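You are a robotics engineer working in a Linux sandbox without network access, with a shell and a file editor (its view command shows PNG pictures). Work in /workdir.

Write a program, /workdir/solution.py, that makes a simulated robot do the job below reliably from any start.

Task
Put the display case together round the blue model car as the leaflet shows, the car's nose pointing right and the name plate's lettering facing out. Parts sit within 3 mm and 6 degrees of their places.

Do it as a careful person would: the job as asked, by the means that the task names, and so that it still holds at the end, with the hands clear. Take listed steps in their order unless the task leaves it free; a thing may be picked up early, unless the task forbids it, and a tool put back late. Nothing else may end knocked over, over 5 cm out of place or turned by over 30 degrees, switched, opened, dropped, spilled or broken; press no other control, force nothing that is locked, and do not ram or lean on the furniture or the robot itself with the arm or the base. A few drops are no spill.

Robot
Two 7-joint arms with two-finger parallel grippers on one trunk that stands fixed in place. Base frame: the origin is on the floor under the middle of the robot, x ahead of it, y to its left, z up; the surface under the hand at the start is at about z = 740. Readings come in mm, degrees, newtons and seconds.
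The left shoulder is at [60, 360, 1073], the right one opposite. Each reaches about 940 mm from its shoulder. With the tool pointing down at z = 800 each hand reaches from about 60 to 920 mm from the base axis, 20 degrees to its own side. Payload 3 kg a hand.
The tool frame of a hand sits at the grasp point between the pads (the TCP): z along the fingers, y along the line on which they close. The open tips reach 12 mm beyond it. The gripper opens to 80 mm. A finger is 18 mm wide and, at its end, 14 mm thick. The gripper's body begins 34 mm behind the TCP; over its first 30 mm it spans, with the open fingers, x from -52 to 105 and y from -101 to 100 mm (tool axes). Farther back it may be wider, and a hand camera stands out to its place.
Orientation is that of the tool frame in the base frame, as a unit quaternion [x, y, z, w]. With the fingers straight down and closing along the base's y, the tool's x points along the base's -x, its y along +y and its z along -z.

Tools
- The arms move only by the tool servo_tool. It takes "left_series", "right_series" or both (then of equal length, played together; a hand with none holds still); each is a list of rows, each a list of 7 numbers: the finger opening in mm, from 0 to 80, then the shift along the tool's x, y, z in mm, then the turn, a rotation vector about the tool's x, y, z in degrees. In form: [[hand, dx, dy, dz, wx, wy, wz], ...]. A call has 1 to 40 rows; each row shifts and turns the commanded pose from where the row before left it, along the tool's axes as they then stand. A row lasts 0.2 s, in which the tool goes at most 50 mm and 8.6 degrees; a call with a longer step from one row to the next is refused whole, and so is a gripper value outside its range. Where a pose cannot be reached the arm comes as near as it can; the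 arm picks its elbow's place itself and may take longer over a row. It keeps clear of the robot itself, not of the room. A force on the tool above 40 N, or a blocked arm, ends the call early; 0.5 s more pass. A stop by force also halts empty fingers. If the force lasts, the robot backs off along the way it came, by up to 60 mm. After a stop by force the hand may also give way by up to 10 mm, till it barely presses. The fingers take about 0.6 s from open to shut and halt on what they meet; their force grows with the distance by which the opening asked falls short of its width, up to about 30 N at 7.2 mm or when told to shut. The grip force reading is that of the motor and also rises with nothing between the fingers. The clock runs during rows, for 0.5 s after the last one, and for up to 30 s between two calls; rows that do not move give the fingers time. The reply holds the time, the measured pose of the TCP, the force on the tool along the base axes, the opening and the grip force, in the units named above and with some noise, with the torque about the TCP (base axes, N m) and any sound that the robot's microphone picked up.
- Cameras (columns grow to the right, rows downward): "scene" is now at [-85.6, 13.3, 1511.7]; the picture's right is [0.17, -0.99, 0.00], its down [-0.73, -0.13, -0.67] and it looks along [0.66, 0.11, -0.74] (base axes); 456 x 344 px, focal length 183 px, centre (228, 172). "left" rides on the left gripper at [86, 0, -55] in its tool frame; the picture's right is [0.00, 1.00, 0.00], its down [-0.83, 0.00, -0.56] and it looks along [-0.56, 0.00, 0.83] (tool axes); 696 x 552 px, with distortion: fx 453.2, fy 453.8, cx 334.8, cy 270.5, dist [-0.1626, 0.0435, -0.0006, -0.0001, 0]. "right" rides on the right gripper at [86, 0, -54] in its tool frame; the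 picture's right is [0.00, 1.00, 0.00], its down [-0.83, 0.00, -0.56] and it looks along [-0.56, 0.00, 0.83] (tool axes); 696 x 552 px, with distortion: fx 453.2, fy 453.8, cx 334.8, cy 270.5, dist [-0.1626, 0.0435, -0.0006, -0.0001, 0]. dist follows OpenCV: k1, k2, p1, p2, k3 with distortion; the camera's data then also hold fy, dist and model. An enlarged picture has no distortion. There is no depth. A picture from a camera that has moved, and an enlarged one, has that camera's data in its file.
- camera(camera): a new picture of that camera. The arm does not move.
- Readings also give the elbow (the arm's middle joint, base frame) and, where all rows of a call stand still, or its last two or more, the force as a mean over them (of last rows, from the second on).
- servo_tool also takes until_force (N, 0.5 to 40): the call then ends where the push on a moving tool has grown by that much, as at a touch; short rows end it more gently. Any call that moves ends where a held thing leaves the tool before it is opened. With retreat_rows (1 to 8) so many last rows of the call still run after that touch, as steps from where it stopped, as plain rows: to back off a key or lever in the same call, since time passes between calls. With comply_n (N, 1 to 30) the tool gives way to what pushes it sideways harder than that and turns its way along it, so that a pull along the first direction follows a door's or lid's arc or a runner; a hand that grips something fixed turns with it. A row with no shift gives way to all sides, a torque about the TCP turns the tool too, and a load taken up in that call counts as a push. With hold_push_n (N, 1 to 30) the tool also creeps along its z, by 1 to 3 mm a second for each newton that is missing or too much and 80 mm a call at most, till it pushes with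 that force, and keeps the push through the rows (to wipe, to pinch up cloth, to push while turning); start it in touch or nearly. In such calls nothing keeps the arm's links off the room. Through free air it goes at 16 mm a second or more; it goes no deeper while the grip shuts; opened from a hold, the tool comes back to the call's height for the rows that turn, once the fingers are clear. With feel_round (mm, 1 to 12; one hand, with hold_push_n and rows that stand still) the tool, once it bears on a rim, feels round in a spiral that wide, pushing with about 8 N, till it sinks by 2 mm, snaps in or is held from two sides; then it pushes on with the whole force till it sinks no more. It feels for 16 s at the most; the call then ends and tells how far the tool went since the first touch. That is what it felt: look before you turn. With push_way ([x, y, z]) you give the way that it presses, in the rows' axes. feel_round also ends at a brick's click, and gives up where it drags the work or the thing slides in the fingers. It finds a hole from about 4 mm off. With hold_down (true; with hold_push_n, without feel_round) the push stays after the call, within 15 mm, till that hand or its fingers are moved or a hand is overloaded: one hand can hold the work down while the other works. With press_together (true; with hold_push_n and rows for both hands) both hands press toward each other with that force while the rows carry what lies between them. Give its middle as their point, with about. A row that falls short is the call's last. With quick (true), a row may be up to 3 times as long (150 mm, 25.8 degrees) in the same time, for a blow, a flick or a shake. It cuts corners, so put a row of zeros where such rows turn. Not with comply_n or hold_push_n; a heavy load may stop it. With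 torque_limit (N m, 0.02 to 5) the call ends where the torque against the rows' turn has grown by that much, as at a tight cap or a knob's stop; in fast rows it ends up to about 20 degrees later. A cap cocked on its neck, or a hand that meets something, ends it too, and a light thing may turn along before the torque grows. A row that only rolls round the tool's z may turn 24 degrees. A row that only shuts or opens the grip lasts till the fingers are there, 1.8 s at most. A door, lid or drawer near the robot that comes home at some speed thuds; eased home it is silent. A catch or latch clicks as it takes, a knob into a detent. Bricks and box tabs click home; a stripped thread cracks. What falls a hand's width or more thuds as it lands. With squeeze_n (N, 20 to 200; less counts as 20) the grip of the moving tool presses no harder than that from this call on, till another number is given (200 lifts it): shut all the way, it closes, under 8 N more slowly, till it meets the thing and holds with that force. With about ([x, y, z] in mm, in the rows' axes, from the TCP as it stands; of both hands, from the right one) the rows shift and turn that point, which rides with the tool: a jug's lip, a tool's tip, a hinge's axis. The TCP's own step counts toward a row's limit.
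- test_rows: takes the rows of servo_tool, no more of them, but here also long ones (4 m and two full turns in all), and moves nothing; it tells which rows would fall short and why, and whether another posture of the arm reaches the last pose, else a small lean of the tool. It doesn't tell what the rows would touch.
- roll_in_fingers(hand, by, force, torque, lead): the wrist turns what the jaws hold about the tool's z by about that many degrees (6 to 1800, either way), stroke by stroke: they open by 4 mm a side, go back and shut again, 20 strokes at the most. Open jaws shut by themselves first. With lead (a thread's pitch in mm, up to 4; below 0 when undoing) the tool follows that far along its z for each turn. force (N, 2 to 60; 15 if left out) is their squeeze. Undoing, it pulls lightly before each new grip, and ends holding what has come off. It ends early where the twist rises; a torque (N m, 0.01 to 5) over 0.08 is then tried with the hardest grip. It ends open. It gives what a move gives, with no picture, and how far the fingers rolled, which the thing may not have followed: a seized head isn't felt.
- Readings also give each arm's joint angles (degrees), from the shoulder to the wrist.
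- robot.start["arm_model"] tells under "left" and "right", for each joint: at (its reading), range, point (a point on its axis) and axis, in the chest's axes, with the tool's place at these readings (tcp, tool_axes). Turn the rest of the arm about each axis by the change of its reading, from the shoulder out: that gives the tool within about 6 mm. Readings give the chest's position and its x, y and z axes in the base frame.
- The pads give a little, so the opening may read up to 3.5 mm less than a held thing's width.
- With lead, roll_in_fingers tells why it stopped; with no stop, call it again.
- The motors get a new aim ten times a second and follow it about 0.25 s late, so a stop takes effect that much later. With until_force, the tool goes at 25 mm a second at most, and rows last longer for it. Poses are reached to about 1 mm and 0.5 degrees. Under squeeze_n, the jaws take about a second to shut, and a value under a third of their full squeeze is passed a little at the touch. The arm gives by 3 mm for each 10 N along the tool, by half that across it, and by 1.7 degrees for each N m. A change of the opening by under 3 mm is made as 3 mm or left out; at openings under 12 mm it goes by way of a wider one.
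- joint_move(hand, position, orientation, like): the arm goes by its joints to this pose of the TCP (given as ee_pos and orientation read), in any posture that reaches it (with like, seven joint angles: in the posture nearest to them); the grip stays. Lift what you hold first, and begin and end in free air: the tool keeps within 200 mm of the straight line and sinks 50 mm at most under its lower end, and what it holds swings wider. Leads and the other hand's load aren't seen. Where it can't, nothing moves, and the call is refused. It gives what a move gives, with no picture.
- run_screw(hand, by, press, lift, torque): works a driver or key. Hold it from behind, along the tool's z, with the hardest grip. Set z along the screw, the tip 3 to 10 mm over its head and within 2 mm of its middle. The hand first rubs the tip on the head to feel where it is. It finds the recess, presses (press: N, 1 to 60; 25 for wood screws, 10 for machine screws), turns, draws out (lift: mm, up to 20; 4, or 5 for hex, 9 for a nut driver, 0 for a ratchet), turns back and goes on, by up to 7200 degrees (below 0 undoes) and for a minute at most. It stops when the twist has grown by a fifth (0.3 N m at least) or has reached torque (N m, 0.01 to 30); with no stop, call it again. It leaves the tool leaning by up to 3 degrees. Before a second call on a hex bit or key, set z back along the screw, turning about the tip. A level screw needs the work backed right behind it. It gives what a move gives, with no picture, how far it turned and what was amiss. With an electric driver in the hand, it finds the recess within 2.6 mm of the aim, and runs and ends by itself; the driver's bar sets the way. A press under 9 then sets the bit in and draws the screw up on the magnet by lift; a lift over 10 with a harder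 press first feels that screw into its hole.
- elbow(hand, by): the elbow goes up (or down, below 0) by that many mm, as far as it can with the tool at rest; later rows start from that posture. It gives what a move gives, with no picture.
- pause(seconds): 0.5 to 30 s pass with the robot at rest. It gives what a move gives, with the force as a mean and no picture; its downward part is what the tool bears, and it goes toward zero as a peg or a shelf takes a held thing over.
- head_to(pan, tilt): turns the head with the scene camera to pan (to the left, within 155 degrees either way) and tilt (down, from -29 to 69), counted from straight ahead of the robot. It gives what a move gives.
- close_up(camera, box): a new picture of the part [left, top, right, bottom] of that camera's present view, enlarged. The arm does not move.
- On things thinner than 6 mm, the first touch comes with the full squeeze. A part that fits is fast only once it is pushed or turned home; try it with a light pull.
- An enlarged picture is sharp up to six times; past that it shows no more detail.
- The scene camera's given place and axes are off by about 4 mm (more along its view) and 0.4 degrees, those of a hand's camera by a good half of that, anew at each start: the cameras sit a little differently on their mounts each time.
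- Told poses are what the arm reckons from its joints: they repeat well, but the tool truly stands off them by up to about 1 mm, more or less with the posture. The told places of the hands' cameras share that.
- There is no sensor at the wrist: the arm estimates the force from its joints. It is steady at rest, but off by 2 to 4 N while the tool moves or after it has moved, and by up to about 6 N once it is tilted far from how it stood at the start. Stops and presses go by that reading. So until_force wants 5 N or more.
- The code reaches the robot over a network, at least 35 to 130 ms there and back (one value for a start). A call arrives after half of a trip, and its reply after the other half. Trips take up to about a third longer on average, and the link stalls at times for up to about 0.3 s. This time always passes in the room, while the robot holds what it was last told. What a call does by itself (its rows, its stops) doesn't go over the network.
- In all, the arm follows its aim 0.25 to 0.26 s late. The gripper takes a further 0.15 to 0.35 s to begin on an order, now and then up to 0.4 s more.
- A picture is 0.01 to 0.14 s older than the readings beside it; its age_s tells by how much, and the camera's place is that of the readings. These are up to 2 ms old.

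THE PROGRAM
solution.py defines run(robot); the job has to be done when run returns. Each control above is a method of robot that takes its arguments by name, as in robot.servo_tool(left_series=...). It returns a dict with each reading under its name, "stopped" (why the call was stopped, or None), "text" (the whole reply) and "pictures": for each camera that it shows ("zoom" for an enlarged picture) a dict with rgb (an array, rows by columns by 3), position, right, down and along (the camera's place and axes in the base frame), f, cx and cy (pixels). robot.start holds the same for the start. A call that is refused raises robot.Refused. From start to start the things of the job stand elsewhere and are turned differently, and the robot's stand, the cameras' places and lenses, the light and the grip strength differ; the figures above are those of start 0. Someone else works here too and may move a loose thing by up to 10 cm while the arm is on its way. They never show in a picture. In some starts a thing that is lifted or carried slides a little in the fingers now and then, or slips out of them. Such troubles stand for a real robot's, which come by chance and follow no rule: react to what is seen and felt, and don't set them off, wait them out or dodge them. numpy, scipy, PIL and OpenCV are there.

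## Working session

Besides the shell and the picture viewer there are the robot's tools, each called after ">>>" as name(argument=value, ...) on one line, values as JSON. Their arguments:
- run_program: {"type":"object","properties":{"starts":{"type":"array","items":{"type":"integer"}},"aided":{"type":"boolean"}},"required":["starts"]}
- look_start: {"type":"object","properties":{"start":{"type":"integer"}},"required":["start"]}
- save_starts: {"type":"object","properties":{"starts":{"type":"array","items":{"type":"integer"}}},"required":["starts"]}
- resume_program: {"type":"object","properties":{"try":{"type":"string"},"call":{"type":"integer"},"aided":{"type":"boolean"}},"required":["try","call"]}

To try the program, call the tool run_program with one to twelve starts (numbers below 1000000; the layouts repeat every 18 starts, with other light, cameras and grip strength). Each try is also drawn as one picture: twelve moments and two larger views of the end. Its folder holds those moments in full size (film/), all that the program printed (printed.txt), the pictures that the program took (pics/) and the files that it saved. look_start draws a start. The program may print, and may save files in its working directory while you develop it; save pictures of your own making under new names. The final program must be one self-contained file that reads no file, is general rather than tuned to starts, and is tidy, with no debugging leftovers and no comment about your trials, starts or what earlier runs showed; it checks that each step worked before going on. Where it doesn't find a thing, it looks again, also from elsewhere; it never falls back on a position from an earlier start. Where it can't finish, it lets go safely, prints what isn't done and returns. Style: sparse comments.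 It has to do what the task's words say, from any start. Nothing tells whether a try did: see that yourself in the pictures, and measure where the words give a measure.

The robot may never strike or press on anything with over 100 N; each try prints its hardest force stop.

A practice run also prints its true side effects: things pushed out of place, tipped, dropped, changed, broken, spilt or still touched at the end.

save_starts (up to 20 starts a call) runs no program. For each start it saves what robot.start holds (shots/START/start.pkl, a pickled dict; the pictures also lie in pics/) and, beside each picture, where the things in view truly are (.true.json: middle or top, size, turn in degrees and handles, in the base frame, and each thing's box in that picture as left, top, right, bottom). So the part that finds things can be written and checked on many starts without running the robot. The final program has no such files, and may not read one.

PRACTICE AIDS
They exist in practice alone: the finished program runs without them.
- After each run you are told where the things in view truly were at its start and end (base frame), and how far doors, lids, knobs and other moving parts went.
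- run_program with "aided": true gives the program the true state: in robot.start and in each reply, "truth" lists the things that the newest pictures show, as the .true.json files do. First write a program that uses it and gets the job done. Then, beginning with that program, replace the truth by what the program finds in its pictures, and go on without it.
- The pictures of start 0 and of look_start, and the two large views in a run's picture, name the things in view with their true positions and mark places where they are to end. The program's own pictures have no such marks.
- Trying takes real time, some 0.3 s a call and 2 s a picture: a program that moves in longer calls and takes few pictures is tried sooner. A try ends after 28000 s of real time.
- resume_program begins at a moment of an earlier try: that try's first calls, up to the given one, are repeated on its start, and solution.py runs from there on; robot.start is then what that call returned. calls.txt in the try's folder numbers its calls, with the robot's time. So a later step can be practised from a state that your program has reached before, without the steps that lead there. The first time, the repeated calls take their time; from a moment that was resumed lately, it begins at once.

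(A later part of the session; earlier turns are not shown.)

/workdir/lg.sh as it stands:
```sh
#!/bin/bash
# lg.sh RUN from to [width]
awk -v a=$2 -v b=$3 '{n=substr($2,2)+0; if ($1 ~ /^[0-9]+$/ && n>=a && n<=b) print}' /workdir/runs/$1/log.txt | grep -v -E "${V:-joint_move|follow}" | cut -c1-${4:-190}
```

>>> run_program(starts=[72,73,74,75,76,77,78,79,80,81,82,83])

```text
start 72: the program ran to its end; ended at 624 s after 495 calls; force stops 0; side effects: none; picture: runs/054_start72/film.png
truly, at the start (base frame, mm): slotted corner post middle [665.0, 205.0, 793.0], turned -90.0 degrees; slotted corner post middle [665.0, 155.0, 793.0], turned -90.0 degrees; slotted corner post middle [665.0, 105.0, 793.0], turned -90.0 degrees; slotted corner post middle [665.0, 55.0, 793.0], turned -90.0 degrees; blue model car middle [541.0, -185.0, 774.0], turned 0.0 degrees; long clear pane middle [540.0, -60.0, 784.0], turned 0.0 degrees; long clear pane middle [540.0, -100.0, 784.0], turned 0.0 degrees; short clear pane middle [652.0, 300.0, 784.0], turned 0.0 degrees; short clear pane middle [652.0, 260.0, 784.0], turned 0.0 degrees; clear case lid middle [553.0, 445.0, 766.0], turned -138.0 degrees; name plate middle [490.0, 283.0, 759.0], turned 0.0 degrees; case plinth middle [507.0, 115.0, 765.0], turned -90.0 degrees; display case project board middle [560.0, 105.0, 754.0], turned -90.0 degrees
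truly, at the end (base frame, mm): slotted corner post middle [571.0, 225.0, 797.0], turned 0.0 degrees; slotted corner post middle [463.0, 225.0, 797.0], turned 0.0 degrees; slotted corner post middle [463.0, 5.0, 797.0], turned -90.0 degrees; slotted corner post middle [571.0, 5.0, 797.0], turned -90.0 degrees; blue model car middle [517.0, 115.0, 796.0], turned -90.0 degrees; long clear pane middle [572.0, 115.0, 806.0], turned -90.0 degrees; long clear pane middle [463.0, 114.0, 806.0], turned 90.0 degrees; short clear pane middle [517.0, 224.0, 806.0], turned 0.0 degrees; short clear pane middle [518.0, 5.0, 806.0], turned 0.0 degrees; clear case lid middle [517.0, 115.0, 849.0], turned -90.0 degrees; name plate middle [439.0, 115.0, 781.0], turned -90.0 degrees; folded blue t-shirt middle [660.0, 803.0, 771.0], turned -89.0 degrees; folded blue t-shirt middle [663.0, 807.0, 750.0], turned -91.0 degrees
the corner post slipped from the fingers
The display case is complete.

start 73: the program ran to its end; ended at 629 s after 483 calls; force stops 0; side effects: none; picture: runs/054_start73/film.png
truly, at the start (base frame, mm): slotted corner post middle [615.0, 205.0, 793.0], turned -90.0 degrees; slotted corner post middle [615.0, 155.0, 793.0], turned -90.0 degrees; slotted corner post middle [615.0, 105.0, 793.0], turned -90.0 degrees; slotted corner post middle [615.0, 55.0, 793.0], turned -90.0 degrees; blue model car middle [534.0, -262.0, 769.0], turned -133.0 degrees; long clear pane middle [490.0, -60.0, 784.0], turned 0.0 degrees; long clear pane middle [490.0, -100.0, 784.0], turned 0.0 degrees; short clear pane middle [602.0, 300.0, 784.0], turned 0.0 degrees; short clear pane middle [602.0, 260.0, 784.0], turned 0.0 degrees; clear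 case lid middle [569.0, 452.0, 766.0], turned 110.0 degrees; name plate middle [500.0, 285.0, 759.0], turned -2.0 degrees; case plinth middle [457.0, 115.0, 765.0], turned -90.0 degrees; display case project board middle [510.0, 105.0, 754.0], turned -90.0 degrees
truly, at the end (base frame, mm): slotted corner post middle [521.0, 225.0, 797.0], turned 0.0 degrees; slotted corner post middle [413.0, 225.0, 797.0], turned -1.0 degrees; slotted corner post middle [413.0, 5.0, 797.0], turned -90.0 degrees; slotted corner post middle [521.0, 5.0, 797.0], turned -90.0 degrees; blue model car middle [468.0, 114.0, 796.0], turned -90.0 degrees; long clear pane middle [521.0, 115.0, 806.0], turned 90.0 degrees; long clear pane middle [412.0, 115.0, 806.0], turned 90.0 degrees; short clear pane middle [467.0, 225.0, 806.0], turned 0.0 degrees; short clear pane middle [467.0, 5.0, 806.0], turned 0.0 degrees; clear case lid middle [467.0, 115.0, 849.0], turned 90.0 degrees; name plate middle [389.0, 115.0, 781.0], turned -90.0 degrees
the car is not where it was
The display case is complete.

start 74: the program ran to its end; ended at 530 s after 351 calls; force stops 0; side effects: none; picture: runs/054_start74/film.png
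truly, at the start (base frame, mm): slotted corner post middle [815.0, 205.0, 793.0], turned -90.0 degrees; slotted corner post middle [815.0, 155.0, 793.0], turned -90.0 degrees; slotted corner post middle [815.0, 105.0, 793.0], turned -90.0 degrees; slotted corner post middle [815.0, 55.0, 793.0], turned -90.0 degrees; blue model car middle [653.0, -257.0, 769.0], turned -113.0 degrees; long clear pane middle [690.0, -60.0, 784.0], turned 0.0 degrees; long clear pane middle [690.0, -100.0, 784.0], turned 0.0 degrees; short clear pane middle [802.0, 300.0, 784.0], turned 0.0 degrees; short clear pane middle [802.0, 260.0, 784.0], turned 0.0 degrees; clear case lid middle [644.0, 413.0, 766.0], turned -10.0 degrees; name plate middle [626.0, 276.0, 759.0], turned -9.0 degrees; case plinth middle [657.0, 115.0, 765.0], turned -90.0 degrees; display case project board middle [710.0, 105.0, 754.0], turned -90.0 degrees
truly, at the end (base frame, mm): slotted corner post middle [738.0, 778.0, 831.0], turned -89.0 degrees; slotted corner post middle [630.0, 777.0, 825.0], turned -89.0 degrees; slotted corner post middle [815.0, 105.0, 793.0], turned -90.0 degrees; slotted corner post middle [742.0, 561.0, 797.0], turned -89.0 degrees; blue model car middle [653.0, -257.0, 769.0], turned -113.0 degrees; long clear pane middle [690.0, -60.0, 784.0], turned 0.0 degrees; long clear pane middle [690.0, -100.0, 784.0], turned 0.0 degrees; short clear pane middle [802.0, 300.0, 784.0], turned 0.0 degrees; clear case lid middle [603.0, 804.0, 756.0], turned -62.0 degrees; name plate middle [497.0, 235.0, 749.0], turned -90.0 degrees; case plinth middle [678.0, 675.0, 779.0], turned -89.0 degrees
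the corner post did not go home
the plinth has moved
the corner post does not sit in the fingers as thought
Stopped: the corner post was not found
Not done: corner post, corner post, car, long pane, long pane, short pane, short pane, lid, name plate

start 75: the program ran to its end; ended at 710 s after 552 calls; force stops 0; side effects: none; picture: runs/054_start75/film.png
truly, at the start (base frame, mm): slotted corner post middle [765.0, 105.0, 793.0], turned -90.0 degrees; slotted corner post middle [765.0, 55.0, 793.0], turned -90.0 degrees; slotted corner post middle [765.0, 5.0, 793.0], turned -90.0 degrees; slotted corner post middle [765.0, -45.0, 793.0], turned -90.0 degrees; blue model car middle [696.0, -341.0, 769.0], turned -100.0 degrees; long clear pane middle [640.0, -160.0, 784.0], turned 0.0 degrees; long clear pane middle [640.0, -200.0, 784.0], turned 0.0 degrees; short clear pane middle [752.0, 200.0, 784.0], turned 0.0 degrees; short clear pane middle [752.0, 160.0, 784.0], turned 0.0 degrees; clear case lid middle [606.0, 366.0, 765.0], turned -19.0 degrees; name plate middle [590.0, 183.0, 759.0], turned 0.0 degrees; case plinth middle [607.0, 15.0, 765.0], turned -90.0 degrees; display case project board middle [660.0, 5.0, 754.0], turned -90.0 degrees
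truly, at the end (base frame, mm): slotted corner post middle [671.0, 125.0, 797.0], turned 0.0 degrees; slotted corner post middle [563.0, 125.0, 797.0], turned 0.0 degrees; slotted corner post middle [563.0, -95.0, 797.0], turned -90.0 degrees; slotted corner post middle [671.0, -95.0, 797.0], turned 180.0 degrees; blue model car middle [618.0, 15.0, 796.0], turned -90.0 degrees; long clear pane middle [672.0, 15.0, 806.0], turned 90.0 degrees; long clear pane middle [563.0, 15.0, 806.0], turned 90.0 degrees; short clear pane middle [617.0, 126.0, 806.0], turned 0.0 degrees; short clear pane middle [618.0, -95.0, 806.0], turned 0.0 degrees; clear case lid middle [618.0, 15.0, 849.0], turned -90.0 degrees; name plate middle [539.0, 16.0, 781.0], turned -90.0 degrees
the left arm fell short
The display case is complete.

start 76: the program ran to its end; ended at 662 s after 513 calls; force stops 1, the hardest at 40 N; side effects: none; picture: runs/054_start76/film.png
truly, at the start (base frame, mm): slotted corner post middle [765.0, 55.0, 793.0], turned -90.0 degrees; slotted corner post middle [765.0, 5.0, 793.0], turned -90.0 degrees; slotted corner post middle [765.0, -45.0, 793.0], turned -90.0 degrees; slotted corner post middle [765.0, -95.0, 793.0], turned -90.0 degrees; blue model car middle [648.0, -384.0, 769.0], turned -86.0 degrees; long clear pane middle [640.0, -210.0, 784.0], turned 0.0 degrees; long clear pane middle [640.0, -250.0, 784.0], turned 0.0 degrees; short clear pane middle [752.0, 150.0, 784.0], turned 0.0 degrees; short clear pane middle [752.0, 110.0, 784.0], turned 0.0 degrees; clear case lid middle [572.0, 316.0, 764.0], turned 165.0 degrees; name plate middle [553.0, 143.0, 759.0], turned -19.0 degrees; case plinth middle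 [607.0, -35.0, 765.0], turned -90.0 degrees; display case project board middle [660.0, -45.0, 754.0], turned -90.0 degrees
truly, at the end (base frame, mm): slotted corner post middle [671.0, 75.0, 797.0], turned 1.0 degrees; slotted corner post middle [563.0, 75.0, 797.0], turned -180.0 degrees; slotted corner post middle [563.0, -145.0, 797.0], turned -90.0 degrees; slotted corner post middle [671.0, -145.0, 797.0], turned 180.0 degrees; blue model car middle [617.0, -35.0, 796.0], turned -90.0 degrees; long clear pane middle [671.0, -35.0, 806.0], turned 90.0 degrees; long clear pane middle [564.0, -35.0, 806.0], turned 90.0 degrees; short clear pane middle [617.0, 75.0, 806.0], turned 0.0 degrees; short clear pane middle [618.0, -144.0, 806.0], turned 0.0 degrees; clear case lid middle [618.0, -35.0, 849.0], turned 90.0 degrees; name plate middle [539.0, -34.0, 781.0], turned -90.0 degrees
the car slipped from the fingers
The display case is complete.

start 77: the program ran to its end; ended at 598 s after 467 calls; force stops 0; side effects: none; picture: runs/054_start77/film.png
truly, at the start (base frame, mm): slotted corner post middle [815.0, 205.0, 793.0], turned -90.0 degrees; slotted corner post middle [815.0, 155.0, 793.0], turned -90.0 degrees; slotted corner post middle [815.0, 105.0, 793.0], turned -90.0 degrees; slotted corner post middle [815.0, 55.0, 793.0], turned -90.0 degrees; blue model car middle [724.0, -248.0, 769.0], turned 126.0 degrees; long clear pane middle [690.0, -60.0, 784.0], turned 0.0 degrees; long clear pane middle [690.0, -100.0, 784.0], turned 0.0 degrees; short clear pane middle [802.0, 300.0, 784.0], turned 0.0 degrees; short clear pane middle [802.0, 260.0, 784.0], turned 0.0 degrees; clear case lid middle [641.0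, 467.0, 766.0], turned 103.0 degrees; name plate middle [640.0, 283.0, 759.0], turned 0.0 degrees; case plinth middle [657.0, 115.0, 765.0], turned -90.0 degrees; display case project board middle [710.0, 105.0, 754.0], turned -90.0 degrees
truly, at the end (base frame, mm): slotted corner post middle [721.0, 225.0, 797.0], turned 0.0 degrees; slotted corner post middle [613.0, 225.0, 797.0], turned -90.0 degrees; slotted corner post middle [613.0, 5.0, 797.0], turned -90.0 degrees; slotted corner post middle [721.0, 5.0, 797.0], turned -90.0 degrees; blue model car middle [668.0, 114.0, 796.0], turned -90.0 degrees; long clear pane middle [721.0, 115.0, 806.0], turned -90.0 degrees; long clear pane middle [613.0, 115.0, 806.0], turned 90.0 degrees; short clear pane middle [667.0, 225.0, 806.0], turned 0.0 degrees; short clear pane middle [667.0, 6.0, 806.0], turned 0.0 degrees; clear case lid middle [667.0, 115.0, 849.0], turned 90.0 degrees; name plate middle [589.0, 116.0, 781.0], turned -90.0 degrees
The display case is complete.

start 78: the program ran to its end; ended at 600 s after 472 calls; force stops 0; side effects: none; picture: runs/054_start78/film.png
truly, at the start (base frame, mm): slotted corner post middle [665.0, 105.0, 793.0], turned -90.0 degrees; slotted corner post middle [665.0, 55.0, 793.0], turned -90.0 degrees; slotted corner post middle [665.0, 5.0, 793.0], turned -90.0 degrees; slotted corner post middle [665.0, -45.0, 793.0], turned -90.0 degrees; blue model car middle [541.0, -285.0, 774.0], turned 0.0 degrees; long clear pane middle [540.0, -160.0, 784.0], turned 0.0 degrees; long clear pane middle [540.0, -200.0, 784.0], turned 0.0 degrees; short clear pane middle [652.0, 200.0, 784.0], turned 0.0 degrees; short clear pane middle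 [652.0, 160.0, 784.0], turned 0.0 degrees; clear case lid middle [627.0, 343.0, 765.0], turned 13.0 degrees; name plate middle [472.0, 202.0, 759.0], turned 178.0 degrees; display case leaflet middle [857.0, -35.0, 873.0], turned -88.0 degrees; display case project board middle [560.0, 5.0, 754.0], turned -90.0 degrees; case plinth middle [507.0, 15.0, 765.0], turned -90.0 degrees
truly, at the end (base frame, mm): slotted corner post middle [571.0, 125.0, 797.0], turned 0.0 degrees; slotted corner post middle [463.0, 125.0, 797.0], turned 0.0 degrees; slotted corner post middle [463.0, -95.0, 797.0], turned -90.0 degrees; slotted corner post middle [571.0, -95.0, 797.0], turned -180.0 degrees; blue model car middle [517.0, 15.0, 796.0], turned -90.0 degrees; long clear pane middle [571.0, 15.0, 806.0], turned 90.0 degrees; long clear pane middle [463.0, 15.0, 806.0], turned 90.0 degrees; short clear pane middle [517.0, 125.0, 806.0], turned 0.0 degrees; short clear pane middle [518.0, -95.0, 806.0], turned 0.0 degrees; clear case lid middle [517.0, 15.0, 849.0], turned 90.0 degrees; name plate middle [439.0, 15.0, 781.0], turned -90.0 degrees
the corner post slipped from the fingers
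The display case is complete.

start 79: the program ran to its end; ended at 661 s after 507 calls; force stops 0; side effects: none; picture: runs/054_start79/film.png
truly, at the start (base frame, mm): slotted corner post middle [615.0, 205.0, 793.0], turned -90.0 degrees; slotted corner post middle [615.0, 155.0, 793.0], turned -90.0 degrees; slotted corner post middle [615.0, 105.0, 793.0], turned -90.0 degrees; slotted corner post middle [615.0, 55.0, 793.0], turned -90.0 degrees; blue model car middle [471.0, -257.0, 769.0], turned 47.0 degrees; long clear pane middle [490.0, -60.0, 784.0], turned 0.0 degrees; long clear pane middle [490.0, -100.0, 784.0], turned 0.0 degrees; short clear pane middle [602.0, 300.0, 784.0], turned 0.0 degrees; short clear pane middle [602.0, 260.0, 784.0], turned 0.0 degrees; clear case lid middle [486.0, 481.0, 765.0], turned 144.0 degrees; name plate middle [440.0, 283.0, 759.0], turned 0.0 degrees; case plinth middle [457.0, 115.0, 765.0], turned -90.0 degrees; display case project board middle [510.0, 105.0, 754.0], turned -90.0 degrees; display case leaflet middle [826.0, 168.0, 873.0], turned -101.0 degrees
truly, at the end (base frame, mm): slotted corner post middle [521.0, 225.0, 797.0], turned 0.0 degrees; slotted corner post middle [413.0, 225.0, 797.0], turned 0.0 degrees; slotted corner post middle [413.0, 5.0, 797.0], turned -90.0 degrees; slotted corner post middle [521.0, 5.0, 797.0], turned -90.0 degrees; blue model car middle [468.0, 115.0, 796.0], turned -90.0 degrees; long clear pane middle [521.0, 114.0, 806.0], turned 90.0 degrees; long clear pane middle [413.0, 115.0, 806.0], turned 90.0 degrees; short clear pane middle [467.0, 225.0, 806.0], turned 0.0 degrees; short clear pane middle [467.0, 4.0, 806.0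], turned 0.0 degrees; clear case lid middle [468.0, 115.0, 849.0], turned 90.0 degrees; name plate middle [389.0, 115.0, 781.0], turned -90.0 degrees; folded blue t-shirt middle [610.0, 803.0, 771.0], turned -89.0 degrees; folded blue t-shirt middle [613.0, 807.0, 750.0], turned -91.0 degrees
The display case is complete.

start 80: the program ran to its end; ended at 644 s after 465 calls; force stops 0; side effects: none; picture: runs/054_start80/film.png
truly, at the start (base frame, mm): slotted corner post middle [715.0, 105.0, 793.0], turned -90.0 degrees; slotted corner post middle [715.0, 55.0, 793.0], turned -90.0 degrees; slotted corner post middle [715.0, 5.0, 793.0], turned -90.0 degrees; slotted corner post middle [715.0, -45.0, 793.0], turned -90.0 degrees; blue model car middle [566.0, -357.0, 769.0], turned -97.0 degrees; long clear pane middle [590.0, -160.0, 784.0], turned 0.0 degrees; long clear pane middle [590.0, -200.0, 784.0], turned 0.0 degrees; short clear pane middle [702.0, 200.0, 784.0], turned 0.0 degrees; short clear pane middle [702.0, 160.0, 784.0], turned 0.0 degrees; clear case lid middle [501.0, 311.0, 766.0], turned 173.0 degrees; name plate middle [540.0, 183.0, 759.0], turned 0.0 degrees; case plinth middle [557.0, 15.0, 765.0], turned -90.0 degrees; display case project board middle [610.0, 5.0, 754.0], turned -90.0 degrees; display case leaflet middle [911.0, 70.0, 873.0], turned -94.0 degrees
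truly, at the end (base frame, mm): slotted corner post middle [621.0, 125.0, 797.0], turned 0.0 degrees; slotted corner post middle [513.0, 125.0, 797.0], turned 0.0 degrees; slotted corner post middle [513.0, -95.0, 797.0], turned -90.0 degrees; slotted corner post middle [621.0, -95.0, 797.0], turned 180.0 degrees; blue model car middle [567.0, 15.0, 796.0], turned -90.0 degrees; long clear pane middle [621.0, 15.0, 806.0], turned 90.0 degrees; long clear pane middle [513.0, 15.0, 806.0], turned 90.0 degrees; short clear pane middle [567.0, 125.0, 806.0], turned 0.0 degrees; short clear pane middle [568.0, -95.0, 806.0], turned 0.0 degrees; clear case lid middle [568.0, 15.0, 849.0], turned 90.0 degrees; name plate middle [489.0, 16.0, 781.0], turned -90.0 degrees
The display case is complete.

start 81: the program ran to its end; ended at 613 s after 466 calls; force stops 0; side effects: none; picture: runs/054_start81/film.png
truly, at the start (base frame, mm): slotted corner post middle [615.0, 105.0, 793.0], turned -90.0 degrees; slotted corner post middle [615.0, 55.0, 793.0], turned -90.0 degrees; slotted corner post middle [615.0, 5.0, 793.0], turned -90.0 degrees; slotted corner post middle [615.0, -45.0, 793.0], turned -90.0 degrees; blue model car middle [462.0, -365.0, 769.0], turned 114.0 degrees; long clear pane middle [490.0, -160.0, 784.0], turned 0.0 degrees; long clear pane middle [490.0, -200.0, 784.0], turned 0.0 degrees; short clear pane middle [602.0, 200.0, 784.0], turned 0.0 degrees; short clear pane middle [602.0, 160.0, 784.0], turned 0.0 degrees; clear case lid middle [461.0, 349.0, 764.0], turned 5.0 degrees; name plate middle [393.0, 193.0, 759.0], turned -143.0 degrees; display case leaflet middle [816.0, 142.0, 873.0], turned -83.0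 degrees; case plinth middle [457.0, 15.0, 765.0], turned -90.0 degrees; display case project board middle [510.0, 5.0, 754.0], turned -90.0 degrees
truly, at the end (base frame, mm): slotted corner post middle [521.0, 125.0, 797.0], turned 0.0 degrees; slotted corner post middle [413.0, 125.0, 797.0], turned 0.0 degrees; slotted corner post middle [413.0, -95.0, 797.0], turned -90.0 degrees; slotted corner post middle [521.0, -95.0, 797.0], turned -180.0 degrees; blue model car middle [468.0, 15.0, 796.0], turned -90.0 degrees; long clear pane middle [521.0, 15.0, 806.0], turned 90.0 degrees; long clear pane middle [413.0, 15.0, 806.0], turned 90.0 degrees; short clear pane middle [467.0, 125.0, 806.0], turned 0.0 degrees; short clear pane middle [467.0, -95.0, 806.0], turned 0.0 degrees; clear case lid middle [467.0, 15.0, 849.0], turned 90.0 degrees; name plate middle [389.0, 15.0, 781.0], turned -91.0 degrees; folded blue t-shirt middle [610.0, 703.0, 771.0], turned -89.0 degrees; folded blue t-shirt middle [613.0, 707.0, 750.0], turned -91.0 degrees
The display case is complete.

start 82: the program ran to its end; ended at 585 s after 480 calls; force stops 0; side effects: none; picture: runs/054_start82/film.png
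truly, at the start (base frame, mm): slotted corner post middle [765.0, 155.0, 793.0], turned -90.0 degrees; slotted corner post middle [765.0, 105.0, 793.0], turned -90.0 degrees; slotted corner post middle [765.0, 55.0, 793.0], turned -90.0 degrees; slotted corner post middle [765.0, 5.0, 793.0], turned -90.0 degrees; blue model car middle [641.0, -235.0, 774.0], turned 0.0 degrees; long clear pane middle [640.0, -110.0, 784.0], turned 0.0 degrees; long clear pane middle [640.0, -150.0, 784.0], turned 0.0 degrees; short clear pane middle [752.0, 250.0, 784.0], turned 0.0 degrees; short clear pane middle [752.0, 210.0, 784.0], turned 0.0 degrees; clear case lid middle [677.0, 390.0, 766.0], turned -6.0 degrees; name plate middle [609.0, 273.0, 759.0], turned -25.0 degrees; display case project board middle [660.0, 55.0, 754.0], turned -90.0 degrees; case plinth middle [607.0, 65.0, 765.0], turned -90.0 degrees; display case leaflet middle [959.0, 71.0, 873.0], turned -85.0 degrees
truly, at the end (base frame, mm): slotted corner post middle [671.0, 175.0, 797.0], turned 0.0 degrees; slotted corner post middle [563.0, 175.0, 797.0], turned 0.0 degrees; slotted corner post middle [563.0, -45.0, 797.0], turned -90.0 degrees; slotted corner post middle [671.0, -45.0, 797.0], turned 0.0 degrees; blue model car middle [617.0, 65.0, 796.0], turned -89.0 degrees; long clear pane middle [671.0, 65.0, 806.0], turned 90.0 degrees; long clear pane middle [563.0, 66.0, 806.0], turned 90.0 degrees; short clear pane middle [617.0, 175.0, 806.0], turned 0.0 degrees; short clear pane middle [617.0, -44.0, 806.0], turned 0.0 degrees; clear case lid middle [617.0, 66.0, 849.0], turned -90.0 degrees; name plate middle [539.0, 65.0, 781.0], turned -90.0 degrees
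The display case is complete.

start 83: the program ran to its end; ended at 617 s after 483 calls; force stops 0; side effects: none; picture: runs/054_start83/film.png
truly, at the start (base frame, mm): slotted corner post middle [715.0, 205.0, 793.0], turned -90.0 degrees; slotted corner post middle [715.0, 155.0, 793.0], turned -90.0 degrees; slotted corner post middle [715.0, 105.0, 793.0], turned -90.0 degrees; slotted corner post middle [715.0, 55.0, 793.0], turned -90.0 degrees; blue model car middle [586.0, -253.0, 774.0], turned 156.0 degrees; long clear pane middle [590.0, -60.0, 784.0], turned 0.0 degrees; long clear pane middle [590.0, -100.0, 784.0], turned 0.0 degrees; short clear pane middle [702.0, 300.0, 784.0], turned 0.0 degrees; short clear pane middle [702.0, 260.0, 784.0], turned 0.0 degrees; clear case lid middle [587.0, 452.0, 766.0], turned -129.0 degrees; name plate middle [567.0, 279.0, 759.0], turned 167.0 degrees; case plinth middle [557.0, 115.0, 765.0], turned -90.0 degrees; display case project board middle [610.0, 105.0, 754.0], turned -90.0 degrees
truly, at the end (base frame, mm): slotted corner post middle [621.0, 225.0, 797.0], turned 0.0 degrees; slotted corner post middle [513.0, 225.0, 797.0], turned 0.0 degrees; slotted corner post middle [513.0, 5.0, 797.0], turned -90.0 degrees; slotted corner post middle [621.0, 5.0, 797.0], turned 0.0 degrees; blue model car middle [567.0, 115.0, 796.0], turned -90.0 degrees; long clear pane middle [621.0, 115.0, 806.0], turned -90.0 degrees; long clear pane middle [513.0, 115.0, 806.0], turned 90.0 degrees; short clear pane middle [567.0, 225.0, 806.0], turned 0.0 degrees; short clear pane middle [567.0, 5.0, 806.0], turned 0.0 degrees; clear case lid middle [568.0, 115.0, 849.0], turned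 -90.0 degrees; name plate middle [489.0, 116.0, 781.0], turned -90.0 degrees
the long pane slipped from the fingers
The display case is complete.
```

```bash
cd /workdir; python ev.py 054 130 | grep -v "case is complete\|plan name plate.*4.10" | cut -c1-140
```

```text
== 054_start72 [' 624 #138 END elbow -379.00 cpu 49.54']
  212 #44 !! servo_tool left stopped in row 1 (left hand): the held thing left the tool; the commanded pose is now the measured one 
  235 #49 FOUND post [158. -10. 21.] tilt 0
  312 #64 inspect car 313 [0.78 0.66] [-1.2 0.11 4.92 -0.03 0.16 -0.04] [0.81 0.92 1.02] SLID
  411 #90 anchor left 1299 0.70 [ 1.3 -4.43 1.28 -0.17 -0.19 -0.24] [0.12 0.08 0.18]
  591 #134 anchor right 250 0.32 [ 1.11 -2.34 -0.24 0.32 -0.12 -0.08] [0.34 0.19 0.67]
== 054_start73 [' 629 #132 END elbow -369.20 cpu 49.85']
  250 #51 the car is not where it was
== 054_start74 [' 529 #100 END elbow -371.10 cpu 106.17']
  167 #32 inspect post 220 [0.6 0.54] [ 3.2 0.06 11.18 0.08 -0.2 0.17] [ 0.26 -0.1 -0.23] SLID
  230 #44 the post did not go home
  232 #45 anchor left 83 0.09 [ 1.09 1.08 0.65 -0.01 0.04 0.01] [1.1 0.75 1.08]
  232 #46 anchor right 194 0.27 [-2.49 -0.63 0.21 -0.01 0.02 0.1 ] [0.44 1.04 1.01]
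  232 #46 inspect post 228 [0.45 0.08] [ 0.87 0.41 0.46 4.66 -20.76 -2.61] [-1.4 -0.25 -0.51] SLID
  236 #47 anchor left 78 0.08 [-1.07 0.48 -1.1 -0.01 -0.04 -0.12] [1.18 0.61 0.99]
  236 #48 the plinth has moved
  239 #49 anchor left 80 0.05 [-0.96 1.91 -1.12 -0.06 -0.04 -0.14] [1.11 0.75 1.11]
  239 #50 inspect post 221 [0.61 0.17] [ 1.17 -0.09 1.51 0.98 -15.73 -0.73] [-1.53 -0.36 -0.77] SLID
  244 #51 anchor left 97 0.23 [ 2.53 3.18 2.46 -0.02 0.02 0.12] [0.8 0.35 0.84]
  244 #52 inspect post 193 [0.62 0.08] [ 0.04 0.02 0.2 1.62 -4.52 -0.87] [-1.46 -0.12 -0.16] SLID
  247 #53 anchor left 103 0.21 [ 2.44 1.97 0.48 -0.04 0. 0.15] [0.8 0.31 0.86]
  247 #54 inspect post 178 [0.67 0.01] [-0.4 0.13 0.43 1.45 -6. -0.86] [-0.36 0.09 0.09] SLID
  250 #55 anchor left 112 0.23 [ 0.03 2.06 -0.2 -0.1 -0. 0.71] [0.69 0.25 0.92]
  250 #56 inspect post 170 [0.64 0. ] [-0.42 -0.07 0.38 1.65 -6.1 -0.81] [0.06 0.04 0.04] SLID
  253 #56 the post does not sit in the fingers as thought
  273 #56 short left [659.6 23.5 969.8 -0.92 0.11 0. 0. ] [661.58 20.28 960.48 -0.08 0.08 0. 0. ] [ 54.9 33.7 -31.6 91.3 20.5 60.5 1
  285 #57 anchor left 300 0.33 [ 0.75 -3.85 1.53 0.12 0.04 0.03] [0.27 0.22 0.62]
  289 #58 anchor left 224 0.34 [ 0.26 1.13 -0.47 -0. -0. -0.25] [0.38 0.78 0.93]
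  291 #59 anchor left 283 0.31 [-0.1 0.56 3.9 0.05 0.37 -0.25] [0.31 0.57 0.58]
  300 #60 anchor left 260 0.24 [-3.17 -1.17 -0.03 0.01 0.04 -0.1 ] [0.5 0.9 1.03]
  300 #60 recognise post
  308 #61 anchor left 424 0.25 [ 4.17 0.29 0.24 -0.23 0.37 0.18] [0.68 0.28 0.87]
  308 #61 recognise post
  315 #62 anchor left 544 0.15 [-2.59 0.7 -1.31 -0.2 0.03 -0.21] [0.28 0.43 0.65]
  315 #62 recognise post
  319 #63 anchor left 567 0.21 [-3.6 3.47 1.02 -0.06 0.63 -0.7 ] [0.14 0.21 0.41]
  319 #63 recognise post
  327 #64 anchor left 426 0.21 [ 0.74 3.66 2.56 -0.04 0.15 -0.12] [0.17 0.42 0.47]
  327 #64 recognise post
  333 #65 anchor left 368 0.22 [-2.8 -0.16 2.34 -0.12 -0.09 -0.08] [0.2 0.28 0.56]
  339 #66 anchor left 152 0.13 [-1.47 0.24 -1.19 0.16 -0.03 -0.38] [1.43 1.57 1.08]
  339 #66 recognise post
  360 #69 short left [738.8 762. 883.8 18.04 -9.81 0. 60.01] [738.91 761.1 870.92 17.32 -10. 0. 60. ] [-13.8 50.1 -20.3 79.7 6. 35.3
  367 #70 recognise post
  372 #71 anchor left 257 0.18 [-1.78 -3.65 2.69 -0.13 0.02 -0.24] [0.88 0.63 0.87]
  372 #71 recognise post
  388 #74 anchor left 199 0.17 [-0.14 0.33 0.02 -0.01 0.01 0.04] [0.82 0.3 1.01]
  388 #74 recognise post
  393 #75 anchor left 565 0.16 [ 0.58 -1.45 -0.07 0.03 -0.06 0.06] [0.29 0.47 0.6 ]
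  393 #75 recognise post
  397 #76 anchor left 360 0.23 [-4.19 -0.52 -0.15 0. -0.27 -0.21] [0.67 0.44 0.8 ]
  397 #76 recognise post
  401 #77 anchor left 330 0.30 [ 0.03 1.54 0.03 0.02 -0.01 -0.12] [0.32 0.27 0.53]
  401 #77 recognise post
  405 #78 anchor left 410 0.22 [ 2.01 2.22 0.93 0.11 -0.06 -0.1 ] [0.74 0.56 0.77]
  405 #78 recognise post
  409 #79 anchor right 197 0.29 [-0.56 -1.78 0.57 0.27 -0.06 -0.06] [0.91 1.02 1.08]
  409 #79 recognise post
  412 #80 anchor right 188 0.24 [-2.36 -0.41 -0.39 0.12 -0.02 0.06] [1.26 1.05 1.08]
  416 #81 anchor left 117 0.28 [-1.49 -0.12 -1.81 0.01 0.22 -0.06] [1.18 1.44 0.97]
  416 #81 recognise post
  440 #86 anchor left 337 0.22 [-0.87 1.81 0.98 -0.15 -0.11 0.01] [0.67 0.75 0.88]
  440 #86 recognise post
  456 #89 anchor left 297 0.17 [-1.06 1.57 -2.92 0.29 0.17 -0.36] [1.2 1.15 0.91]
  456 #89 recognise post
  461 #90 anchor left 493 0.16 [ 1.97 -0.42 -0.54 -0.32 -0. 0.1 ] [0.52 0.55 0.69]
  467 #91 anchor left 175 0.26 [ 1.45 0.91 2.06 0. -0.14 -0.01] [1.4 0.94 0.94]
  467 #91 recognise post
  471 #92 anchor left 359 0.23 [-4.19 -0.8 -0.01 0.03 -0.29 -0.2 ] [0.66 0.43 0.79]
  471 #92 recognise post
  477 #93 anchor right 577 0.14 [-2.29 0.12 -0.58 0.17 -0.24 -0.2 ] [0.47 0.94 0.72]
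  489 #95 anchor right 422 0.21 [-1.33 -3.39 1.51 0.14 0.15 -0.24] [0.58 0.45 0.64]
  489 #95 recognise post
  493 #96 anchor right 246 0.35 [-2.65 0.16 2.48 0.34 0.12 -0.04] [0.79 0.84 0.96]
  493 #96 recognise post
  510 #99 anchor right 264 0.15 [-2.52 -0.19 0.93 0.11 0.09 -0.03] [0.76 1.38 1.05]
  510 #99 recognise post
  519 #100 Stopped: the post was not found
  529 #100 Not done: post, post, car, long pane, long pane, short pane, short pane, lid, name plate
== 054_start75 [' 710 #135 END elbow -457.20 cpu 50.96']
  629 #126 short left [517.82 69.24 911.93 0.03 -22.42 0. 0.09] [535.6 15.3 831.78 0.03 -22.5 0. 0.07] [ 45.8 27.3 -5.7 104.8 157.7 
  634 #126 !! servo_tool left None ['left hand out of reach, approached as far as the arm can: row 3 (row 3: joint 5, 6 at its end (
  636 #126 short left [506.41 103.45 934.02 -0.35 -20.24 -0. 0.07] [535.6 15.3 831.78 0.03 -22.5 0. 0.07] [ 44.3 21.3 -8.4 110. 163.
  637 #126 !! servo_tool left None ['left hand out of reach, approached as far as the arm can: row 2 (row 2: joint 5, 6 at its end (
  637 #126 the left arm fell short
  661 #128 !! servo_tool left None ['left hand out of reach, approached as far as the arm can: row 6 (row 6: joint 5, 6 at its end (
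  677 #131 anchor right 202 0.35 [ 0.13 -0.98 -1.57 0.02 -0.24 0.25] [0.2 0.65 0.62]
== 054_start76 [' 662 #141 END elbow -426.00 cpu 54.79']
  76 #14 !! servo_tool left stopped in row 5 (left hand): the force on the tool passed its limit at 40 N (the readings are from afte
  282 #56 !! servo_tool right stopped in row 4 (right hand): the held thing left the tool; the commanded pose is now the measured on
  307 #61 FOUND car [ 45. -347. -3.] tilt 5
  641 #139 inspect name plate 100 [0.89] [-0.6 -0.23 1.59 0.19 4. 0.09] [0. 0. 0.] SLID
== 054_start77 [' 598 #132 END elbow -363.00 cpu 44.26']
  299 #61 check 226 0.83 [ 0.79 -1.38 -0.18 0.2 -0.1 -0.1 ] 1.61
== 054_start78 [' 600 #135 END elbow -396.10 cpu 51.99']
  97 #21 !! servo_tool left stopped in row 6 (left hand): the held thing left the tool; the commanded pose is now the measured one [
  119 #26 FOUND post [157. 41. 22.] tilt 0
  264 #55 touch [ 0.7 0.4 -3.11 0.16 -0.04 0.1 ]
  267 #55 grip 75.40 [ 0.4 -0. -3.71 0.16 -0.04 0.1 ]
  320 #67 inspect long pane 232 [0.92 0.65 0.58 0.85] [ 0.32 -0.26 2.57 -0.2 -1. -0.05] [-0.22 -0.36 -0.32] SLID
  585 #132 inspect name plate 99 [0.91] [-1.25 0.32 0.91 -0.05 4.96 -0.3 ] [0. 0. 0.] SLID
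  587 #133 inspect name plate 99 [0.89] [-0.49 0.21 0.59 0.02 4.98 -0.23] [0. 0. 0.] SLID
== 054_start79 [' 661 #133 END elbow -374.00 cpu 44.41']
== 054_start80 [' 644 #128 END elbow -416.20 cpu 43.96']
  608 #123 anchor right 160 0.20 [ 0.35 4.96 -0.45 0.25 0.04 -0.05] [0.64 0.31 1.08]
== 054_start81 [' 613 #129 END elbow -452.00 cpu 43.35']
  221 #45 inspect post 109 [0.72] [-0.24 0.74 9.55 0.22 0. 0.05] [0. 0. 0.] SLID
  227 #47 inspect post 247 [0.77 0.58] [0. 0.36 9.22 0.1 0.08 0.04] [0.11 0.04 0.26] SLID
== 054_start82 [' 585 #130 END elbow -378.00 cpu 47.46']
== 054_start83 [' 617 #134 END elbow -366.00 cpu 51.25']
  104 #22 inspect post 110 [0.74] [-0.48 0.26 19.85 -0.2 -0.29 0.15] [0. 0. 0.] SLID
  109 #24 inspect post 187 [0.78 0.66] [-0.61 0.28 20.11 -0.04 -0.03 0.12] [ 0.16 -0.07 -0.31] SLID
  246 #50 inspect car 291 [0.76 0.76] [-2.09 -1.38 -0.31 0.15 -0.13 -0.49] [-0.63 -1.09 0.79] SLID
  281 #58 !! servo_tool left stopped in row 6 (left hand): the held thing left the tool; the commanded pose is now the measured one 
  311 #63 FOUND long pane [ 33. -174. 12.] tilt 0
```

```bash
cd /workdir; ls; ./lg.sh 054_start74 36 58 220 | head -120
```

```text
__pycache__
aid.py
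build.sh
dev.py
drop.py
drops.py
e.py
ed.py
ev.py
geo.py
ih.py
ih2.py
k1.py
k2.py
lg.sh
lib.py
mock.py
mont.py
pics
refine.py
res.py
runs
sh.py
shots
solution.py
src
st.py
start0
t1.py
t10.py
t11.py
t12.py
t13.py
t14.py
t15.py
t16.py
t17.py
t18.py
t19.py
t2.py
t20.py
t21.py
t22.py
t23.py
t24.py
t25.py
t26.py
t27.py
t28.py
t29.py
t3.py
t30.py
t31.py
t32.py
t33.py
t34.py
t35.py
t36.py
t37.py
t38.py
t4.py
t41.py
t42.py
t43.py
t44.py
t45.py
t46.py
t47.py
t48.py
t5.py
t6.py
t7.py
t8.py
t9.py
tab.py
tab2.py
tmp
tr.py
v.py
 189 #36 anchor left 321 0.82 [-0.06 0.32 0.09 -0.04 0.03 -0.01] [0.25 0.14 0.49]
 193 #37 anchor left 240 0.90 [-0.11 -0.28 -0.11 0.04 -0.05 0.06] [0.22 0.63 0.75]
 195 #38 anchor left 354 0.85 [-0.43 -0.64 -0.23 0.01 0.05 0.07] [0.18 0.21 0.32]
 200 #39 anchor left 0 0.00 [0. 0. 0. 0. 0. 0.] [1.8 1.8 1.5]
 200 #39 pick corner post left 115 [0.66] [-0.7 0.01 0.06 -0.02 -0.01 -0.24]
 202 #40 pick corner post left 250 [0.67 0.64] [ 0.07 -0.16 -0.12 0. -0.04 -0.8 ]
 206 #40 grip 14.00 [ 0.19 0.07 -0.26 0.28 -0.11 -0.11]
 215 #41 anchor left 80 0.88 [ 0.53 -0.04 -0.18 -0.06 0.06 -0.03] [0.7 0.52 0.68]
 215 #42 anchor right 203 0.63 [-0.91 2.16 2.7 -0.02 0.1 0.16] [0.24 0.84 0.79]
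 215 #42 inspect corner post 246 [0.59 0.55] [-0.44 -0.18 0.54 0.7 0.18 1.01] [-0.15 0.14 -0.32] 
 219 #43 anchor left 79 0.85 [-0.76 -0. 0.05 -0.01 0.07 -0. ] [0.65 0.42 0.57]
 219 #44 anchor right 171 0.66 [ 0.07 0.1 -0.03 0.02 0.08 -0.02] [0.25 0.86 0.82]
 219 #44 inspect corner post 247 [0.58 0.52] [ 0. 0.12 -0.24 0.19 0.21 0.56] [-0.48 -0.16 -0.38] 
 222 #44 hover [0.43 0.49 0.55]
 224 #44 again 14 [-0.18 -0.03 7. 0.31 0.13 -0.45] [ 0.5 1.1 -1.7]
 226 #44 again 20 [ 0. -0.04 3.5 0.05 -0.01 0.07] [0.6 0.1 0.2]
 228 #44 down False -0.70 [ 0.04 -0.5 -0.7 -0.08 -0.49 0.15] [-1.4 3.5 15. ]
 230 #44 PRINT the corner post did not go home
 232 #45 anchor left 83 0.09 [ 1.09 1.08 0.65 -0.01 0.04 0.01] [1.1 0.75 1.08]
 232 #46 anchor right 194 0.27 [-2.49 -0.63 0.21 -0.01 0.02 0.1 ] [0.44 1.04 1.01]
 232 #46 track 0.48 [-15.51 4.84 0.19 0. 0. 0.02]
 232 #46 inspect corner post 228 [0.45 0.08] [ 0.87 0.41 0.46 4.66 -20.76 -2.61] [-1.4 -0.25 -0.51] SLID
 236 #47 anchor left 78 0.08 [-1.07 0.48 -1.1 -0.01 -0.04 -0.12] [1.18 0.61 0.99]
 236 #48 anchor right 172 0.38 [ 1.52 0.35 -0.8 -0. -0.07 -0.02] [0.34 0.95 0.92]
 236 #48 track 0.62 [-14.93 4.26 0.91 -0.01 0.01 0.18]
 236 #48 PRINT the plinth has moved
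 239 #49 anchor left 80 0.05 [-0.96 1.91 -1.12 -0.06 -0.04 -0.14] [1.11 0.75 1.11]
 239 #50 anchor right 199 0.48 [-2.07 0.19 -0.44 0.06 -0.12 -0.45] [0.33 0.93 0.94]
 239 #50 inspect corner post 221 [0.61 0.17] [ 1.17 -0.09 1.51 0.98 -15.73 -0.73] [-1.53 -0.36 -0.77] SLID
 244 #51 anchor left 97 0.23 [ 2.53 3.18 2.46 -0.02 0.02 0.12] [0.8 0.35 0.84]
 244 #52 anchor right 199 0.46 [ 1.34 -1.42 1.46 0.05 0.1 -0.03] [0.35 0.91 0.9 ]
 244 #52 inspect corner post 193 [0.62 0.08] [ 0.04 0.02 0.2 1.62 -4.52 -0.87] [-1.46 -0.12 -0.16] SLID
 247 #53 anchor left 103 0.21 [ 2.44 1.97 0.48 -0.04 0. 0.15] [0.8 0.31 0.86]
 247 #54 anchor right 174 0.48 [-0.3 -0.03 0.22 0.04 0. 0.24] [0.62 1.16 1.13]
 247 #54 inspect corner post 178 [0.67 0.01] [-0.4 0.13 0.43 1.45 -6. -0.86] [-0.36 0.09 0.09] SLID
 250 #55 anchor left 112 0.23 [ 0.03 2.06 -0.2 -0.1 -0. 0.71] [0.69 0.25 0.92]
 250 #56 anchor right 205 0.47 [0.04 0.21 0.38 0.06 0.07 0.21] [0.55 1.13 1.06]
 250 #56 inspect corner post 170 [0.64 0. ] [-0.42 -0.07 0.38 1.65 -6.1 -0.81] [0.06 0.04 0.04] SLID
 253 #56 PRINT the corner post does not sit in the fingers as thought
 273 #56 PRINT short left [659.6 23.5 969.8 -0.92 0.11 0. 0. ] [661.58 20.28 960.48 -0.08 0.08 0. 0. ] [ 54.9 33.7 -31.6 91.3 20.5 60.5 17.3]
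 285 #57 anchor left 300 0.33 [ 0.75 -3.85 1.53 0.12 0.04 0.03] [0.27 0.22 0.62]
 285 #57 track 0.31 [ 1.05 -5.3 0.24 0. 0. -0.15]
 289 #58 anchor left 224 0.34 [ 0.26 1.13 -0.47 -0. -0. -0.25] [0.38 0.78 0.93]
 289 #58 track 0.35 [ 0.36 9.7 -0.21 0.01 -0. -0.25]
```

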